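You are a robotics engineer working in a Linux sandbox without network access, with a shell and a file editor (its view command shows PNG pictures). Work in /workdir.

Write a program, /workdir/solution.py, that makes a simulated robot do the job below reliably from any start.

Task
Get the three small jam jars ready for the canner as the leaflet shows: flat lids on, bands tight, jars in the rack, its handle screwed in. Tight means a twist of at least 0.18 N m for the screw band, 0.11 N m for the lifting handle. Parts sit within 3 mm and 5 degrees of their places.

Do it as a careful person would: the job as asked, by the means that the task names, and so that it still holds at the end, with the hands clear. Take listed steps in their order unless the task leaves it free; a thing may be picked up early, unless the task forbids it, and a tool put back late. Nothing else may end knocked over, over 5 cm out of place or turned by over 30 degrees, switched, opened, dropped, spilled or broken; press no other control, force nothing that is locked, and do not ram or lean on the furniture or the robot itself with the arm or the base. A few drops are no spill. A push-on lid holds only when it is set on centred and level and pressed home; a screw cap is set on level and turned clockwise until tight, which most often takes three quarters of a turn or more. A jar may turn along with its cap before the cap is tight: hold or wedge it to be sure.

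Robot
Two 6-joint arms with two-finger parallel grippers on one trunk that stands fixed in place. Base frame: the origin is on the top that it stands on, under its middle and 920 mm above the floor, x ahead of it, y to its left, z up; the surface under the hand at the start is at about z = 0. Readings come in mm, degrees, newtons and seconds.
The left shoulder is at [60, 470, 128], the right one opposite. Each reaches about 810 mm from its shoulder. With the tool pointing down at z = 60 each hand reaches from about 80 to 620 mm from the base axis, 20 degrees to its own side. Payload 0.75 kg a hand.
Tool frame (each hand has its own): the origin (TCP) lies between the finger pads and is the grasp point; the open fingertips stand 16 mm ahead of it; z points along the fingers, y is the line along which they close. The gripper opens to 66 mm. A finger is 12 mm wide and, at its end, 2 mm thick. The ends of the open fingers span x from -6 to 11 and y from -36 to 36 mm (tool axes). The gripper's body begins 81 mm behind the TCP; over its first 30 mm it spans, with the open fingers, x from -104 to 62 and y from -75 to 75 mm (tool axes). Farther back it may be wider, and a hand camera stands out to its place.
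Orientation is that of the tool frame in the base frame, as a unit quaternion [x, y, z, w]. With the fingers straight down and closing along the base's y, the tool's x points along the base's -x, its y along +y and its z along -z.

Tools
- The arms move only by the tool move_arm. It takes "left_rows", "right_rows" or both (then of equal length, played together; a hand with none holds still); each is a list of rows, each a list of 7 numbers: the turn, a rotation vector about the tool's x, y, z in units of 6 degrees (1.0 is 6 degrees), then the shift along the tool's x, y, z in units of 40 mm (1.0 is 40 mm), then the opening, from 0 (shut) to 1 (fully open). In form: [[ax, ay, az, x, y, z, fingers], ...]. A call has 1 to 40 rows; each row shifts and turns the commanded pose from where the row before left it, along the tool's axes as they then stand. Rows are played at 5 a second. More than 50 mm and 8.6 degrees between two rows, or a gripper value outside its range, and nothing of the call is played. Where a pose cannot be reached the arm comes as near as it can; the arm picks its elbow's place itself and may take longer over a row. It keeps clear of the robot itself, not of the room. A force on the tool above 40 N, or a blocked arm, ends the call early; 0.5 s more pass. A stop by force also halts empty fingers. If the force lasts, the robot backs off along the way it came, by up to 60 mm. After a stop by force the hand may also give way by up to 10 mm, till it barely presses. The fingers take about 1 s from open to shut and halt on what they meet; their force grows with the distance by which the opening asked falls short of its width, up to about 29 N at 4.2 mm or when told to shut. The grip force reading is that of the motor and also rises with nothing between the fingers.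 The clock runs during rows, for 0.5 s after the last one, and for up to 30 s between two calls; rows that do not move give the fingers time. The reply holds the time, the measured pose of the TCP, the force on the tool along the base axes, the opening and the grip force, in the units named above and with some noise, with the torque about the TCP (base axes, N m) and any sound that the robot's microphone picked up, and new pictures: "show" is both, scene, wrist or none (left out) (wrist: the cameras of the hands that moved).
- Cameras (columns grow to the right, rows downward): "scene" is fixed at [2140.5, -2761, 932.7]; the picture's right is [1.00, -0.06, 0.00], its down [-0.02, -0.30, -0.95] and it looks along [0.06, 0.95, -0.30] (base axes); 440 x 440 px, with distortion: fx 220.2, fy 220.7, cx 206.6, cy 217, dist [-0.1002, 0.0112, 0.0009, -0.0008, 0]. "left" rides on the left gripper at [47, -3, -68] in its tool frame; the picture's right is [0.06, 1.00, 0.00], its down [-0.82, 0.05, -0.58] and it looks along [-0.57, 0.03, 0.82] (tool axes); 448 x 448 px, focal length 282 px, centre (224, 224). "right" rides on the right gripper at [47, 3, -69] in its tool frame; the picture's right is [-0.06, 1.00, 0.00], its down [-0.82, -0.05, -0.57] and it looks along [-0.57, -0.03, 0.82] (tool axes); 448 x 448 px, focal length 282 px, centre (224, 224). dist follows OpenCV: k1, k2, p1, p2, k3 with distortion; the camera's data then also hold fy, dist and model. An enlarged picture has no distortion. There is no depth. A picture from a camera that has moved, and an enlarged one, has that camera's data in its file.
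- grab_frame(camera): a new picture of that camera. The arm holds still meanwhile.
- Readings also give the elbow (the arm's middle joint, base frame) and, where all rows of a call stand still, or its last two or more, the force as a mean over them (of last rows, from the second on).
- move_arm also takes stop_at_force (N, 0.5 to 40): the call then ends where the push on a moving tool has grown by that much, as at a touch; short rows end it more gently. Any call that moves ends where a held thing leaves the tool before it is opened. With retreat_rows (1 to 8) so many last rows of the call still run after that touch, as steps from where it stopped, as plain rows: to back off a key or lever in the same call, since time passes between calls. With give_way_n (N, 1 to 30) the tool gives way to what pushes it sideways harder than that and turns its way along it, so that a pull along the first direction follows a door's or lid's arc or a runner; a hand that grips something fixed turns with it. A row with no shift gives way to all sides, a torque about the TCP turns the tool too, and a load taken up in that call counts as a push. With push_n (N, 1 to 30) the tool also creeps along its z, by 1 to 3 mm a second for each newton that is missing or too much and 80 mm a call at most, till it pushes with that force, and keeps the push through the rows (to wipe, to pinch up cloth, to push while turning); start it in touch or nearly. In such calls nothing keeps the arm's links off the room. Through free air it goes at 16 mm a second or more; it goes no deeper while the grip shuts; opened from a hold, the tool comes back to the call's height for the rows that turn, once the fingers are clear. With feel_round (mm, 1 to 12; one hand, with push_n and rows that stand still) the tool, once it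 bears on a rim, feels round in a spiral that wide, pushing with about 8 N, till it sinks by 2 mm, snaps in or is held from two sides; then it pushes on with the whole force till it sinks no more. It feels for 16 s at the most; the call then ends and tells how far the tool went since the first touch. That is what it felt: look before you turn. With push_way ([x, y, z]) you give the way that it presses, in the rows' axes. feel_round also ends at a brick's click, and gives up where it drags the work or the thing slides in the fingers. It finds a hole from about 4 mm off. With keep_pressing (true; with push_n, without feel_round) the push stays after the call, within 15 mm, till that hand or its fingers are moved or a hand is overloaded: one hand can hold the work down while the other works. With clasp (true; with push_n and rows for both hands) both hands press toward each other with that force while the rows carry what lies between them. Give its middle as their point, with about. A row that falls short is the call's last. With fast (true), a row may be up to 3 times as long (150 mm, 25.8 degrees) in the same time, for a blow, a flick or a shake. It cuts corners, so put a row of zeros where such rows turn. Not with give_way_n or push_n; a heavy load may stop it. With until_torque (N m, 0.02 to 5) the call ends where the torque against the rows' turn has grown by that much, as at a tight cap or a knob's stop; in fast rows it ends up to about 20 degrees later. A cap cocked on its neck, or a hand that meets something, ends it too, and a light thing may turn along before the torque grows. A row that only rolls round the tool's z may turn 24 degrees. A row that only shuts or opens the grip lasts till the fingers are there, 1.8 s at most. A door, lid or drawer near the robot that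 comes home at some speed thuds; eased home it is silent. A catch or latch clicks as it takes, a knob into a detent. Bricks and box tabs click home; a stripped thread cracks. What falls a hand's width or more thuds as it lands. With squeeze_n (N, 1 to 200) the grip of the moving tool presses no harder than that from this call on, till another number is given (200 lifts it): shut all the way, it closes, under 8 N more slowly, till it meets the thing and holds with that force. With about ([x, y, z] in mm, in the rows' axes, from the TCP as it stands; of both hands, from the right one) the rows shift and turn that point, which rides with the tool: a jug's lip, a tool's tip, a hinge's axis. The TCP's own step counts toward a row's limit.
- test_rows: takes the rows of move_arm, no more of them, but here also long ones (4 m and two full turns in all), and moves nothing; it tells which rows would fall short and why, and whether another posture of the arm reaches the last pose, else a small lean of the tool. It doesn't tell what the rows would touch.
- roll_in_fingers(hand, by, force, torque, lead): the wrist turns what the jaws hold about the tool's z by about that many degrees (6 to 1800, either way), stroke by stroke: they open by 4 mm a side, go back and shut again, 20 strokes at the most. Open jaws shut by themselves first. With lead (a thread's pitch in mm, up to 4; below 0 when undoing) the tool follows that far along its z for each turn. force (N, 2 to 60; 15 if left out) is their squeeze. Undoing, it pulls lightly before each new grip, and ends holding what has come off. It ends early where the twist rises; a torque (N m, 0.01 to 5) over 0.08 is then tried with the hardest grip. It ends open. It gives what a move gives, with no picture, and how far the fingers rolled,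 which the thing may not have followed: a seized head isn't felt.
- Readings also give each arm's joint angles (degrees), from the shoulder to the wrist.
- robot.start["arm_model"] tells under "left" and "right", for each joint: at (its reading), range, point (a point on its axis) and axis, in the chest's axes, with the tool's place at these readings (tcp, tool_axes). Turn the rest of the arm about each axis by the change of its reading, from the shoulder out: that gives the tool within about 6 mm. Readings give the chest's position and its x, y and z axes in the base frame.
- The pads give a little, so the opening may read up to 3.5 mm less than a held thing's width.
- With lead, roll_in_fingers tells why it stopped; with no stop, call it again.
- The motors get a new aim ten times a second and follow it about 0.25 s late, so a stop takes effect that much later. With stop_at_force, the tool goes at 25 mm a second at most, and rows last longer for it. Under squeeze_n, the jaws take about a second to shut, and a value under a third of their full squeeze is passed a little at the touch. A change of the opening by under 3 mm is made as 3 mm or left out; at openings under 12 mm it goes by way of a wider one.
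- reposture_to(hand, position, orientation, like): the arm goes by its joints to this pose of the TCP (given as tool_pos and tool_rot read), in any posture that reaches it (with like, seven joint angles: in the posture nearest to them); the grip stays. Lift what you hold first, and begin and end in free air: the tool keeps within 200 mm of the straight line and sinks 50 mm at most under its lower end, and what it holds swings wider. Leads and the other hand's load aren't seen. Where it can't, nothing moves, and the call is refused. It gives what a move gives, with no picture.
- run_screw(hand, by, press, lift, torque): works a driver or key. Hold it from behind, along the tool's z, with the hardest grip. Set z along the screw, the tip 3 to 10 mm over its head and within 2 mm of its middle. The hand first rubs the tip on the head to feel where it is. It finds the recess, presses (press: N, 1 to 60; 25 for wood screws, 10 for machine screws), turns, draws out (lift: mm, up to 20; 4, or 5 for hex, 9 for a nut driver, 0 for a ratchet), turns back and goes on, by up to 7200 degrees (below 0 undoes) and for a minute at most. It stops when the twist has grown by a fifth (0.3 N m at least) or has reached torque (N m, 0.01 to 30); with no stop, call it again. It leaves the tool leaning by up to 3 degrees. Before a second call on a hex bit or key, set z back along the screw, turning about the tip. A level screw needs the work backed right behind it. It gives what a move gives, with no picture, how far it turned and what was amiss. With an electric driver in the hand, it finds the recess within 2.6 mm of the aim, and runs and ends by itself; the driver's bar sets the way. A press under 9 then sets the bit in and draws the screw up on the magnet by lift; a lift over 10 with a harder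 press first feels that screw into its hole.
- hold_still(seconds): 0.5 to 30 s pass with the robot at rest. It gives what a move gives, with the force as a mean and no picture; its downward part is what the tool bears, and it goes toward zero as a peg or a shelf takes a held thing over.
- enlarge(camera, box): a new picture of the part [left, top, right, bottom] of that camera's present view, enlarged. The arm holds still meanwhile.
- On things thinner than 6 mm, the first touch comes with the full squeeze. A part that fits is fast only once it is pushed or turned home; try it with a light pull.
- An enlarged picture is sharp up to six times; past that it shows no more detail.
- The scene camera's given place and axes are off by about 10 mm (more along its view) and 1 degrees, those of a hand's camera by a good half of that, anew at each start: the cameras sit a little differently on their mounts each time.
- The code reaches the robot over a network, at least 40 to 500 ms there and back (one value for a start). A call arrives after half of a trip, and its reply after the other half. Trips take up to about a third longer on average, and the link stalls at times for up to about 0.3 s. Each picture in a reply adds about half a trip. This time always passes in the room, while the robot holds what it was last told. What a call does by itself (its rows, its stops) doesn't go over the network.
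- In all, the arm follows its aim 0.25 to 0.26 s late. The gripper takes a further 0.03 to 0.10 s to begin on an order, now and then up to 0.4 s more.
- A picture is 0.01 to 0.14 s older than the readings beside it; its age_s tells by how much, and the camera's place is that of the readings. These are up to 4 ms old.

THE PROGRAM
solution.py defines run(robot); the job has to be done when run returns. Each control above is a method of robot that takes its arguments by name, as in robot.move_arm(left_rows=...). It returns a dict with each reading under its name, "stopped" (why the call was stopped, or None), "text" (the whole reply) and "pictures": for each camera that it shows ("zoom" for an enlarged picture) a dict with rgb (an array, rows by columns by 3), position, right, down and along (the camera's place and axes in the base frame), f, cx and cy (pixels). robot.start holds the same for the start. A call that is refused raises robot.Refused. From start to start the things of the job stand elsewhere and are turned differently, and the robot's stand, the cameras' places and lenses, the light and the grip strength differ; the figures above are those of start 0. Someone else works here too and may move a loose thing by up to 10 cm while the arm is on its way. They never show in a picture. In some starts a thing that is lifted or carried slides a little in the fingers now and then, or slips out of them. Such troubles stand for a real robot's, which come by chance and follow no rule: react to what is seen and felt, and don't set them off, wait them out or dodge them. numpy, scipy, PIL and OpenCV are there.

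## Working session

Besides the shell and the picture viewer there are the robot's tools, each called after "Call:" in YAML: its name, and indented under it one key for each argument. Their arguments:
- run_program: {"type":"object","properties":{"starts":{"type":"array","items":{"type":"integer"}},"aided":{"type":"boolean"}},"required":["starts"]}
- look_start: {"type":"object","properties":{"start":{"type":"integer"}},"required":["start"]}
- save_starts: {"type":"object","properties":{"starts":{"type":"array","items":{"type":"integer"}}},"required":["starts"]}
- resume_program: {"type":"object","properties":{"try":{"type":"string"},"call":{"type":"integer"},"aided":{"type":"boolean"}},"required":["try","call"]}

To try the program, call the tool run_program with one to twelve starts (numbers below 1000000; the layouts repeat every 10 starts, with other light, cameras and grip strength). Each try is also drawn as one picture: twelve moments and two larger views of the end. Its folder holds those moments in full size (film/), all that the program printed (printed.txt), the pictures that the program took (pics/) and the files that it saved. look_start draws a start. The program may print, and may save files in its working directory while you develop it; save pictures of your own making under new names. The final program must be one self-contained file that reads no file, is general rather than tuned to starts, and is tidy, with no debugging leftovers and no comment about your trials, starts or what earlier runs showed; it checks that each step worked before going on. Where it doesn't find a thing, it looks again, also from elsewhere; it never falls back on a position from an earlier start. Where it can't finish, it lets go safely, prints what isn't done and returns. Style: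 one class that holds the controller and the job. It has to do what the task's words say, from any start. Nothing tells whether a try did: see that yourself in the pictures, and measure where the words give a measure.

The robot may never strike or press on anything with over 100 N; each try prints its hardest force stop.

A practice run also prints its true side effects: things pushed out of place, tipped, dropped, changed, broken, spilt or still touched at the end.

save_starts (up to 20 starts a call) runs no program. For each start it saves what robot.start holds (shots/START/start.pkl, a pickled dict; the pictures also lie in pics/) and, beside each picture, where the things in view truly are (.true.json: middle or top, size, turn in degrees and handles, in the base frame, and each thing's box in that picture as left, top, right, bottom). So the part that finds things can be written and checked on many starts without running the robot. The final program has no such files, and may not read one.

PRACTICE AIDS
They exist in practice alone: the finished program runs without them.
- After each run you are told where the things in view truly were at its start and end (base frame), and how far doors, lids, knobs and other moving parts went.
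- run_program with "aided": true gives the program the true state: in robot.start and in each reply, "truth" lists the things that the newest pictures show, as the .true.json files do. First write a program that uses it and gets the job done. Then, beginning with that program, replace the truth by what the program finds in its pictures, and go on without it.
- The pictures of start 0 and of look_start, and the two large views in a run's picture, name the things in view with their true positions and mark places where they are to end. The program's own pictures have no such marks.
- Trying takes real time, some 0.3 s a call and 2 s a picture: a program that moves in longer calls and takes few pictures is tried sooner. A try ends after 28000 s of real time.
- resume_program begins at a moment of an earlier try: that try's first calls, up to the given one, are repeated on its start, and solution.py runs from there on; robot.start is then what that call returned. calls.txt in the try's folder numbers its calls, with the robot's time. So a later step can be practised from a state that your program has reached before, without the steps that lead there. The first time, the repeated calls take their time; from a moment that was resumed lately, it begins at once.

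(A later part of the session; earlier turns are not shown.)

```bash
cd /workdir && ls -la . src ex tools && cat build.sh && wc -l src/*.py
```

```text
.:
total 88
drwxr-xr-x 10 agent agent  4096 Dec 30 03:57 .
drwxr-xr-x 22 root  root   4096 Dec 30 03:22 ..
-rwxr-xr-x  1 agent agent   258 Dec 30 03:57 build.sh
drwxr-xr-x  2 agent agent  4096 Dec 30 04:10 ex
drwxr-xr-x  2 agent agent  4096 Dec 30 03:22 pics
drwxr-xr-x 24 agent agent  4096 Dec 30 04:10 runs
drwxr-xr-x 12 agent agent  4096 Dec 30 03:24 shots
-rw-r--r--  1 agent agent 38885 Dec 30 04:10 solution.py
drwxr-xr-x  2 agent agent  4096 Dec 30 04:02 src
drwxr-xr-x  3 agent agent  4096 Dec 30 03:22 start0
drwxr-xr-x  2 agent agent  4096 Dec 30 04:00 tools
drwxr-xr-x  2 agent agent  4096 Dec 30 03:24 v

ex:
total 40
drwxr-xr-x  2 agent agent 4096 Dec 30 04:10 .
drwxr-xr-x 10 agent agent 4096 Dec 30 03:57 ..
-rw-r--r--  1 agent agent 3879 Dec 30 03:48 base.py
-rw-r--r--  1 agent agent 2341 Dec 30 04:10 dev.py
-rw-r--r--  1 agent agent  494 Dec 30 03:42 e1.py
-rw-r--r--  1 agent agent 1369 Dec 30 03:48 e2.py
-rw-r--r--  1 agent agent 3115 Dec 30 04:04 h.py
-rw-r--r--  1 agent agent 1898 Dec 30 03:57 x3.py
-rw-r--r--  1 agent agent 1430 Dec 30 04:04 x4.py
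-rw-r--r--  1 agent agent 1201 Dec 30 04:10 x5.py

src:
total 48
drwxr-xr-x  2 agent agent  4096 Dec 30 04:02 .
drwxr-xr-x 10 agent agent  4096 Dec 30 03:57 ..
-rw-r--r--  1 agent agent  2701 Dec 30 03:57 a_geo.py
-rw-r--r--  1 agent agent  3316 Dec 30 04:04 b_kin.py
-rw-r--r--  1 agent agent  7275 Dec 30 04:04 c_cal.py
-rw-r--r--  1 agent agent  8541 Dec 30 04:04 d_fit.py
-rw-r--r--  1 agent agent 10395 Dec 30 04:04 m_ctl.py

tools:
total 36
drwxr-xr-x  2 agent agent 4096 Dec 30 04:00 .
drwxr-xr-x 10 agent agent 4096 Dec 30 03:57 ..
-rw-r--r--  1 agent agent 5655 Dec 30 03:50 ba.py
-rw-r--r--  1 agent agent 1942 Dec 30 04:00 dims.py
-rw-r--r--  1 agent agent 2007 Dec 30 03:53 fitk.py
-rw-r--r--  1 agent agent  485 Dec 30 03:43 lg.py
-rw-r--r--  1 agent agent  814 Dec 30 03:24 mont.py
-rw-r--r--  1 agent agent 1889 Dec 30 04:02 off.py
lrwxrwxrwx  1 agent agent    7 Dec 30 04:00 runs -> ../runs
#!/bin/bash
# build.sh            -> final solution ; build.sh ex/x.py -> dev build with harness
cd /workdir; cat src/*.py > solution.py
if [ -n "$1" ]; then cat ex/dev.py "$@" >> solution.py; fi
python3 -c "import ast;ast.parse(open('solution.py').read())"
   95 src/a_geo.py
   71 src/b_kin.py
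  145 src/c_cal.py
  152 src/d_fit.py
  204 src/m_ctl.py
  667 total
```

```bash
cd /workdir && cat src/a_geo.py src/b_kin.py
```

```text
"""Gets three jam jars ready for the canner: jars into the rack, lids, bands, lifting handle."""
from types import SimpleNamespace

import cv2
import numpy as np
from scipy.spatial.transform import Rotation

# Lengths are in mm, angles in radians; a pose is a 4 x 4 matrix in the base frame.
DEG = np.pi / 180
UP = np.array([0.0, 0.0, 1.0])
HANDS = ("left", "right")
OTHER = {"left": "right", "right": "left"}
FULL_OPENING = 66.0


# ---------------------------------------------------------------- geometry

def turn(vector):
    return cv2.Rodrigues(np.asarray(vector, float))[0]


def turn_vector(rotation):
    return Rotation.from_matrix(rotation).as_rotvec()


def pose(rotation, position):
    frame = np.eye(4)
    frame[:3, :3], frame[:3, 3] = rotation, position
    return frame


def inverse(frame):
    return pose(frame[:3, :3].T, -frame[:3, :3].T @ frame[:3, 3])


def apply(frame, points):
    return np.asarray(points) @ frame[:3, :3].T + frame[:3, 3]


def shifted(frame, offset):
    return pose(frame[:3, :3], frame[:3, 3] + offset)


def nudged(frame, step):
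    """The frame shifted by step[:3] and turned about its own origin by step[3:] (base axes)."""
    return pose(turn(step[3:]) @ frame[:3, :3], frame[:3, 3] + step[:3])


def difference(frame, reference):
    return np.r_[frame[:3, 3] - reference[:3, 3], turn_vector(frame[:3, :3] @ reference[:3, :3].T)]


def swung(frame, point, vector):
    """The frame turned about an axis through a point."""
    rotation = turn(vector)
    return pose(rotation, point - rotation @ point) @ frame


def unit(vector):
    return np.asarray(vector, float) / max(np.linalg.norm(vector), 1e-9)


def wrap(angle):
    return (angle + np.pi) % (2 * np.pi) - np.pi


def angle_between(a, b):
    return np.arctan2(np.linalg.norm(np.cross(a, b)), np.dot(a, b))


def turn_between(a, b):
    """Rotation vector of the shortest turn that takes direction a to direction b."""
    return unit(np.cross(a, b)) * angle_between(a, b)


def level(azimuth):
    return np.array([np.cos(azimuth), np.sin(azimuth), 0.0])


def azimuth_of(vector):
    return np.arctan2(vector[1], vector[0])


def pointing(azimuth, lean=0.0, roll=0.0):
    """Fingers down, leaning out towards the azimuth; unrolled, the camera looks that way too."""
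    return turn([0, 0, azimuth]) @ turn([0, -lean, 0]) @ np.diag([-1.0, 1, -1]) @ turn([0, 0, roll])


def line(start, end, step=30.0, step_turn=6 * DEG):
    change = difference(end, start)
    count = max(1, int(np.ceil(max(np.linalg.norm(change[:3]) / step,
                                   np.linalg.norm(change[3:]) / step_turn))))
    return [nudged(start, change * k / count) for k in range(1, count + 1)]


# ---------------------------------------------------------------- arm kinematics

JOINTS = [0, 1, 3, 4, 5, 6]
# An arm's errors: joint offsets, place of its foot, camera mount, sag of three joints by gravity.
OFFSETS, FOOT, MOUNT, SAG = slice(0, 6), slice(6, 12), slice(12, 18), slice(18, 21)
ERROR_SPREAD = np.r_[np.array([1.5, 1, 1, 5, 2.5, 1.5]) * DEG, [4, 4, 1.5], [0.3 * DEG] * 3,
                     [6, 6, 6], [1.5 * DEG] * 3, [0.4 * DEG] * 3]


def new_arm(start, hand):
    model = start["arm_model"][hand]
    chest = pose(Rotation.from_matrix(np.transpose(start["chest axes"])).as_matrix(),
                 start["chest position"])
    axes = np.array(model["axis"])[JOINTS] @ chest[:3, :3].T
    tool_axes = Rotation.from_matrix(np.transpose(model["tool_axes"])).as_matrix()
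    arm = SimpleNamespace(
        at=np.array(model["at"])[JOINTS] * DEG, limits=np.array(model["range"])[JOINTS] * DEG,
        points=apply(chest, np.array(model["point"])[JOINTS]),
        axes=axes / np.linalg.norm(axes, axis=1)[:, None],
        tool=chest @ pose(tool_axes, model["tcp"]), errors=np.zeros(len(ERROR_SPREAD)))
    arm.shoulder = arm.points[1]
    arm.mount = inverse(arm.tool) @ stated_camera(start["pictures"][hand])
    arm.lens, arm.frame_size = lens_of(start["pictures"][hand]), len(start["pictures"][hand]["rgb"])
    return arm


def chain(arm, joints):
    """Pose of the tool, and a point on and the direction of each joint's axis."""
    frame, points, axes = np.eye(4), [], []
    for point, axis, angle in zip(arm.points, arm.axes, joints - arm.at):
        points.append(frame[:3, :3] @ point + frame[:3, 3])
        axes.append(frame[:3, :3] @ axis)
        rotation = turn(axis * angle)
        frame = frame @ pose(rotation, point - rotation @ point)
    return frame @ arm.tool, np.array(points), np.array(axes)


def gravity_levers(arm, joints):
    """How far the hand's weight acts from each joint's axis, in forearm lengths."""
    tool, points, axes = chain(arm, joints)
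    return np.cross(axes, apply(tool, [0, 0, -110]) - points)[:, 2] / 300


def true_tool(arm, joints, errors=None):
    """Where the tool really is at these joint readings."""
    errors = arm.errors if errors is None else errors
    bent = joints + errors[OFFSETS]
    bent[[1, 2, 4]] += errors[SAG] * gravity_levers(arm, joints)[[1, 2, 4]]
    tool = swung(chain(arm, bent)[0], arm.shoulder, errors[FOOT][3:])
    return shifted(tool, errors[FOOT][:3])


def true_mount(arm, errors=None):
    return nudged(arm.mount, (arm.errors if errors is None else errors)[MOUNT])


def joints_for(arm, target, guess, as_read=False):
    """Joint readings that put the tool at the target, or None where it is out of reach."""
    joints = np.array(guess, float)
    weights = np.array([1, 1, 1, 200, 200, 200.0])
    for _ in range(40):
        tool, points, axes = chain(arm, joints)
        miss = weights * difference(target, tool if as_read else true_tool(arm, joints))
        if np.abs(miss).max() < 0.02:
            return joints
        slope = weights[:, None] * np.vstack([np.cross(axes, tool[:3, 3] - points).T, axes.T])
        step = np.linalg.solve(slope.T @ slope + 9 * np.eye(6), slope.T @ miss)
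        joints = np.clip(joints + step * min(1, 0.4 / np.abs(step).max()), *arm.limits.T)
    return None
```

```bash
cd /workdir && cat src/c_cal.py src/d_fit.py
```

```text
# ---------------------------------------------------------------- cameras and self-calibration

MAP_CORNER, MAP_SIZE = np.array([-200.0, -620.0]), (780, 1240)    # the top, at 1 pixel a mm


def stated_camera(picture):
    axes = np.transpose([picture["right"], picture["down"], picture["along"]])
    return pose(Rotation.from_matrix(axes).as_matrix(), picture["position"])


def lens_of(picture):
    return np.array([[picture["f"], 0, picture["cx"] - 0.5], [0, picture["f"], picture["cy"] - 0.5], [0, 0, 1]])


def project(view, points):
    local = apply(inverse(view.camera), points) @ view.lens.T
    return local[..., :2] / np.maximum(local[..., 2:], 1e-3)


def rays(view, pixels):
    pixels = np.asarray(pixels, float)
    flat = np.concatenate([pixels, np.ones(pixels.shape[:-1] + (1,))], -1)
    return flat @ np.linalg.inv(view.lens).T @ view.camera[:3, :3].T


def on_plane(view, pixels, height):
    ray, eye = rays(view, pixels), view.camera[:3, 3]
    return eye + ray * (height - eye[2]) / ray[..., 2:]


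def from_above(view, image, height, corner, size, scale=1.0):
    """The image as a map of the level plane at that height: columns along x, rows along y."""
    to_camera = inverse(view.camera)[:3] @ np.array(
        [[scale, 0, corner[0]], [0, scale, corner[1]], [0, 0, height], [0, 0, 1]])
    flat = cv2.warpPerspective(image, view.lens @ to_camera, size,
                               flags=cv2.INTER_LINEAR | cv2.WARP_INVERSE_MAP)
    depth = (to_camera[2, 0] * np.arange(size[0]) + to_camera[2, 2]
             + to_camera[2, 1] * np.arange(size[1])[:, None])
    flat[depth <= 0] = 0
    return flat


def speckle_map(view):
    """The top's grain as this view shows it from above, and where that is usable."""
    grey = cv2.cvtColor(view.rgb, cv2.COLOR_RGB2GRAY).astype(np.float32)
    lit = cv2.GaussianBlur(grey, (0, 0), 2) > 0.3 * np.percentile(grey, 75)
    lit = cv2.erode(lit.astype(np.uint8), np.ones((7, 7)), borderValue=0)
    flat = from_above(view, np.log(grey + 10), 0, MAP_CORNER, MAP_SIZE)
    flat = cv2.GaussianBlur(flat, (0, 0), 0.8) - cv2.GaussianBlur(flat, (0, 0), 4)
    flat /= np.sqrt(cv2.GaussianBlur(flat * flat, (0, 0), 6)) + 0.01
    near = np.zeros(MAP_SIZE[::-1], np.uint8)
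    eye = view.camera[:3, 3]
    cv2.circle(near, tuple(int(c) for c in eye[:2] - MAP_CORNER), int(1.25 * eye[2]), 1, -1)
    usable = cv2.erode(from_above(view, lit, 0, MAP_CORNER, MAP_SIZE) & near, np.ones((21, 21)))
    return np.clip(128 + 45 * flat, 0, 255).astype(np.uint8), usable


def grain_matches(views, rough):
    """Pixel pairs that show the same spot of the top: by features if rough, else by tracking."""
    maps = [speckle_map(view) for view in views]
    if rough:
        sift = cv2.SIFT_create(2000)
        features = [sift.detectAndCompute(*flat) for flat in maps]
    matches = []
    for i, j in zip(*np.tril_indices(len(views), -1)):
        common = (maps[i][1] & maps[j][1])[::16, ::16]
        if common.sum() < (40 if rough else 15):
            continue
        if rough:
            a, b = feature_pairs(features[i], features[j])
        else:
            a = 16 * np.argwhere(common)[::1 + common.sum() // 120, ::-1].astype(np.float32)
            b, found, misfit = cv2.calcOpticalFlowPyrLK(maps[i][0], maps[j][0], a.copy(), None,
                                                        winSize=(23, 23), maxLevel=0)
            good = (found[:, 0] > 0) & (misfit[:, 0] < 26) & (np.linalg.norm(a - b, axis=1) < 2.5)
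            a, b = a[good], b[good]
        if len(a) >= 10:
            matches.append((i, j, *(project(views[k], np.c_[p + MAP_CORNER, np.zeros(len(p))])
                                    for k, p in ((i, a), (j, b)))))
    return matches


def feature_pairs(first, second):
    if min(len(first[0]), len(second[0])) < 15:
        return [], []
    pairs = np.array([first[0][best.queryIdx].pt + second[0][best.trainIdx].pt for best, other
                      in cv2.BFMatcher().knnMatch(first[1], second[1], k=2)
                      if best.distance < 0.8 * other.distance]).reshape(-1, 4)
    pairs = pairs[np.linalg.norm(pairs[:, :2] - pairs[:, 2:], axis=1) < 130]
    if len(pairs) < 15:
        return [], []
    mapping, agree = cv2.findHomography(pairs[:, :2], pairs[:, 2:], cv2.RANSAC, 1.5)
    if mapping is None or agree.sum() < 15:
        return [], []
    pairs = pairs[agree[:, 0] > 0]
    pairs = pairs[::1 + len(pairs) // 60]
    return pairs[:, :2], pairs[:, 2:]


def transfer(first, second, pixels):
    """Where spots of the top in the first view fall in the second, and the slope of that
    against a nudge of either camera."""
    spots = on_plane(first, pixels, 0)
    ray, sight = spots - first.camera[:3, 3], spots - second.camera[:3, 3]
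    to_image = second.lens @ second.camera[:3, :3].T
    image = sight @ to_image.T
    seen = image[:, :2] / image[:, 2:]
    by_spot = (to_image[:2] - seen[:, :, None] * to_image[2]) / image[:, 2, None, None]
    by_eye = by_spot.copy()
    by_eye[:, :, 2] -= np.einsum("nak,nk->na", by_spot, ray) / ray[:, 2:]
    return seen, np.concatenate([by_eye, np.cross(ray[:, None], by_eye),
                                 -by_spot, -np.cross(sight[:, None], by_spot)], 2)


def adjust(arms, views, matches, tolerances):
    """Fits both arms' errors, and a little slack for each view, to the matches.
    Returns for each view how many of its matches agree."""
    count, size = len(views), len(ERROR_SPREAD)
    spread = np.r_[ERROR_SPREAD, ERROR_SPREAD, np.tile([0.15] * 3 + [0.025 * DEG] * 3, count)]
    state = np.r_[arms["left"].errors, arms["right"].errors, np.zeros(6 * count)]
    for tolerance in tolerances:
        chain_rule = np.c_[np.zeros((6 * count, 2 * size)), np.eye(6 * count)]
        for k, view in enumerate(views):
            arm, first = arms[view.hand], size * HANDS.index(view.hand)
            tried = state[first:first + size] + np.vstack([np.zeros(size), 0.01 * np.diag(ERROR_SPREAD)])
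            cameras = [true_tool(arm, view.joints, e) @ true_mount(arm, e) for e in tried]
            chain_rule[6 * k:6 * k + 6, first:first + size] = np.transpose(
                [difference(camera, cameras[0]) for camera in cameras[1:]]) / (0.01 * ERROR_SPREAD)
            view.camera = nudged(cameras[0], state[2 * size + 6 * k:][:6])
        normal, pull, support = np.zeros((6 * count, 6 * count)), np.zeros(6 * count), np.zeros(count)
        for i, j, first_pixels, second_pixels in matches:
            seen, slope = transfer(views[i], views[j], first_pixels)
            miss = seen - second_pixels
            distance = np.linalg.norm(miss, axis=1)
            weighted = slope * (6 / (1 + (distance / tolerance) ** 2) ** 2)[:, None, None]
            both = np.r_[6 * i:6 * i + 6, 6 * j:6 * j + 6]
            normal[np.ix_(both, both)] += weighted.reshape(-1, 12).T @ slope.reshape(-1, 12)
            pull[both] += weighted.reshape(-1, 12).T @ miss.ravel()
            support[[i, j]] += np.sum(distance < 0.6)
        state -= np.linalg.solve(chain_rule.T @ normal @ chain_rule + np.diag(spread ** -2),
                                 chain_rule.T @ pull + state / spread ** 2)
    arms["left"].errors, arms["right"].errors = state[:size], state[size:2 * size]
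    return support


# ---------------------------------------------------------------- fitting parts to pictures

# A part's frame has its origin in the middle of its foot and z along its axis.
CUP_SPOTS = [48 * level(k * 120 * DEG) for k in range(3)]
RACK_FLOOR, CUP_RIM, BOSS_TOP, STUD_TOP = 8.0, 30.0, 24.0, 33.0
JAR_HEIGHT, JAM_LEVEL, BOARD_TOP, POST_TOP = 76.0, 68.0, 10.0, 24.0
# Edges as (x, y, z, radius, weight, side): a circle that is seen all round (side 0), only on
# the camera's side (1) or only on the far side (-1). Walls as (radius, low, high, weight).
SHAPES = {
    "jar": SimpleNamespace(
        edges=[(0, 0, JAM_LEVEL, 21.4, 1.5, 0), (0, 0, 0.8, 27.6, 0.7, 1), (0, 0, 73.5, 24.2, 0.4, -1)],
        walls=[(28, 4, 54, 1)], knob=0),
    "lid": SimpleNamespace(edges=[(0, 0, 3.8, 24.6, 1, 0), (0, 0, 4, 9.4, 1, 0)], walls=[], knob=0),
    "band": SimpleNamespace(
        edges=[(0, 0, 15, 19.9, 1.5, 0), (0, 0, 15, 26.9, 0.6, 0), (0, 0, 13.8, 28.4, 0.8, 0),
               (0, 0, 0, 28.4, 0.6, 1)], walls=[(28.4, 2, 12, 1)], knob=0),
    "handle": SimpleNamespace(edges=[(0, 0, 129, 10.8, 1.5, 0)], walls=[(5, 35, 95, 1.5), (15.5, 106, 122, 0.4)], knob=114),
    "rack": SimpleNamespace(
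        edges=[(0, 0, 7.6, 84.7, 0.7, 0), (0, 0, BOSS_TOP, 9, 1, 0)]
        + [(*spot[:2], CUP_RIM, radius, 1, 0) for spot in CUP_SPOTS for radius in (32, 34)]
        + [(*spot[:2], RACK_FLOOR, 29, 0.7, -1) for spot in CUP_SPOTS]
        + [(*(-58 / 48 * spot[:2]), 7.6, 9.1, 1, 0) for spot in CUP_SPOTS], walls=[], knob=0),
}


def outline(shape, frame, eye):
    """Points on a part's visible edges, with the edges' directions and weights."""
    eye = apply(inverse(frame), eye)
    points, tangents, weights = [], [], []
    for x, y, z, radius, weight, side in shape.edges:
        angles = np.linspace(0, 2 * np.pi, int(np.clip(2.4 * radius, 30, 90)), endpoint=False)
        outward = np.c_[np.cos(angles), np.sin(angles), 0 * angles]
        rim = [x, y, z] + radius * outward
        seen = side * np.sum((eye - rim) * outward, 1) >= 0
        seen &= side > 0 or eye[2] > z + 15
        points.append(rim[seen])
        tangents.append(np.cross(UP, outward[seen]))
        weights.append(np.full(seen.sum(), weight))
    for radius, low, high, weight in shape.walls:
        if np.hypot(*eye[:2]) < 1.3 * radius:
            continue
        heights = np.arange(low, high, 2.5)[:, None]
        for side in (-1, 1):
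            angle = azimuth_of(eye) + side * np.arccos(radius / np.hypot(*eye[:2]))
            edge = radius * level(angle) + heights * UP
            if shape.knob and radius < 10:
                sight = (edge - eye) / np.linalg.norm(edge - eye, axis=1)[:, None]
                edge = edge[np.linalg.norm(np.cross(shape.knob * UP - eye, sight), axis=1) > 19]
            points.append(edge)
            tangents.append(np.tile(UP, (len(edge), 1)))
            weights.append(np.full(len(edge), weight))
    return apply(frame, np.vstack(points)), np.vstack(tangents) @ frame[:3, :3].T, np.concatenate(weights)


def open_view(view):
    """Mask of the pixels that the hand's own fingers leave free."""
    free = np.ones(view.rgb.shape[:2], np.uint8)
    for side in (-1, 1):
        corners = [[x, side * (view.opening / 2 + y), z]
                   for z, width, thickness in ((17, 7, 4), (-40, 19, 31))
                   for x in (-width, width) for y in (-1, thickness)]
        pixels = np.clip(project(view, apply(view.tool, corners)), -2e4, 2e4)
        cv2.fillConvexPoly(free, cv2.convexHull(pixels.astype(np.int32)), 0)
    return free


def edge_profiles(view, shape, frame, reach):
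    """For each outline point, how strong an edge lies at each distance across it (in steps of
    about a pixel), and how far a nudge of the part moves the point that way."""
    if not hasattr(view, "free"):
        view.free = open_view(view)
        view.tones = np.log(view.rgb.astype(np.float32) + 25)
    points, tangents, weights = outline(shape, frame, view.camera[:3, 3])
    pixels = project(view, points)
    along = project(view, points + 0.01 * tangents) - pixels
    along /= np.linalg.norm(along, axis=1)[:, None] + 1e-12
    across = along[:, ::-1] * [1, -1]
    shown = cv2.remap(view.free, pixels[None].astype(np.float32), None, cv2.INTER_NEAREST)[0] > 0
    shown &= (points - view.camera[:3, 3]) @ view.camera[:3, 2] > 20
    if shown.sum() < 12:
        return None
    points, pixels, along, across = points[shown], pixels[shown], along[shown], across[shown]
    slope = np.stack([np.sum((project(view, points + 0.01 * axis) - pixels) * across, 1) / 0.01
                      for axis in np.eye(3)], 1)
    per_mm = np.median(np.linalg.norm(slope, axis=1))
    step = max(0.5, reach * per_mm / 30)
    tones = cv2.GaussianBlur(view.tones, (0, 0), max(0.6, 0.7 * step))
    spots = pixels[:, None] + step * np.arange(-31, 32)[:, None] * across[:, None]
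    strip = sum(cv2.remap(tones, (spots + k * max(1, 0.5 * per_mm) * along[:, None]).astype(np.float32),
                          None, cv2.INTER_LINEAR, borderMode=cv2.BORDER_REPLICATE) for k in range(-2, 3)) / 5
    change = np.linalg.norm(strip[:, 2:] - strip[:, :-2], axis=2) / min(step, 1)
    ridge = change - 0.8 * cv2.blur(change, (9, 1))
    strength = np.maximum(ridge, 0) / (np.maximum(ridge, 0) + 0.06)
    return SimpleNamespace(strength=strength, points=points, slope=slope / step, weights=weights[shown],
                           share=weights[shown].sum() / weights.sum())


def fit_part(views, shape, guess, shift_spread, turn_spread, pivot=0.0, axes=np.eye(3)):
    """Fits a part's edges to the views. The spreads say how far it may be from the guess, along
    and about the given axes, at the height pivot. Returns its frame and a score of 0 to 1."""
    spread = np.zeros((6, 6))
    spread[:3, :3], spread[3:, 3:] = axes * shift_spread, axes * turn_spread
    middle = pose(np.eye(3), pivot * UP)
    state, score, frame = np.zeros(6), 0.0, guess
    reach = 2.2 * max(shift_spread) + 25 * max(turn_spread) + 2
    draws = np.random.default_rng(0).normal(size=(2500, 6))
    for stage, reach in enumerate([reach, max(reach / 3, 2.5), 2.0, 1.5]):
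        profiles = [p for p in (edge_profiles(view, shape, frame, reach) for view in views) if p]
        if not profiles:
            return guess, 0.0
        strength, points, slope, weights = (np.concatenate([getattr(p, name) for p in profiles])
                                            for name in ("strength", "points", "slope", "weights"))
        slope = np.c_[slope, np.cross(points - apply(frame, pivot * UP), slope)] @ spread
        search = EdgeSearch(strength, slope, weights, state)
        starts = np.zeros((1, 6))
        if stage < 2:
            scatter = np.linalg.inv(np.eye(6) + slope.T @ slope / len(slope) / 8 ** 2)
            starts = search.best_of(np.vstack([starts, draws @ np.linalg.cholesky(scatter).T]), 5)
        score, step = max((search.climb(start) for start in starts), key=lambda result: result[0])
        state = state + step
        frame = nudged(guess @ middle, spread @ state) @ inverse(middle)
    return frame, score * min(1, 2 * max(p.share for p in profiles))


class EdgeSearch:
    def __init__(self, strength, slope, weights, state):
        self.strength, self.slope, self.state = strength, slope, state
        self.weights = weights / weights.sum()

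    def value(self, steps, blur):
        table = cv2.GaussianBlur(self.strength, (0, 1), blur, sigmaY=1e-3)
        table[:, [0, -1]] = table.mean()
        spots = np.clip(np.rint(steps @ self.slope.T + 30), 0, 60).astype(int)
        return (table[np.arange(len(table)), spots] @ self.weights
                - 0.003 * np.sum((steps + self.state) ** 2, 1))

    def best_of(self, steps, count):
        return steps[np.argsort(-self.value(steps, 1.5))[:count]]

    def climb(self, step):
        offsets = np.arange(-30, 31)
        for width in (3, 2.5, 2, 2, 1.5, 1.5, 1.2, 1.2, 1.2, 1.2):
            miss = offsets - (self.slope @ step)[:, None]
            near = self.strength ** 2 * np.exp(-0.5 * (miss / width) ** 2)
            total = near.sum(1) + 0.05 * width
            trust = 150 * self.weights * near.sum(1) / total / width ** 2
            pull = 150 * self.weights * np.sum(near * miss, 1) / total / width ** 2
            step = step + np.linalg.solve(self.slope.T * trust @ self.slope + np.eye(6),
                                          1.3 * self.slope.T @ pull - step - self.state)
        return self.value(step[None], 0.6)[0], step
```

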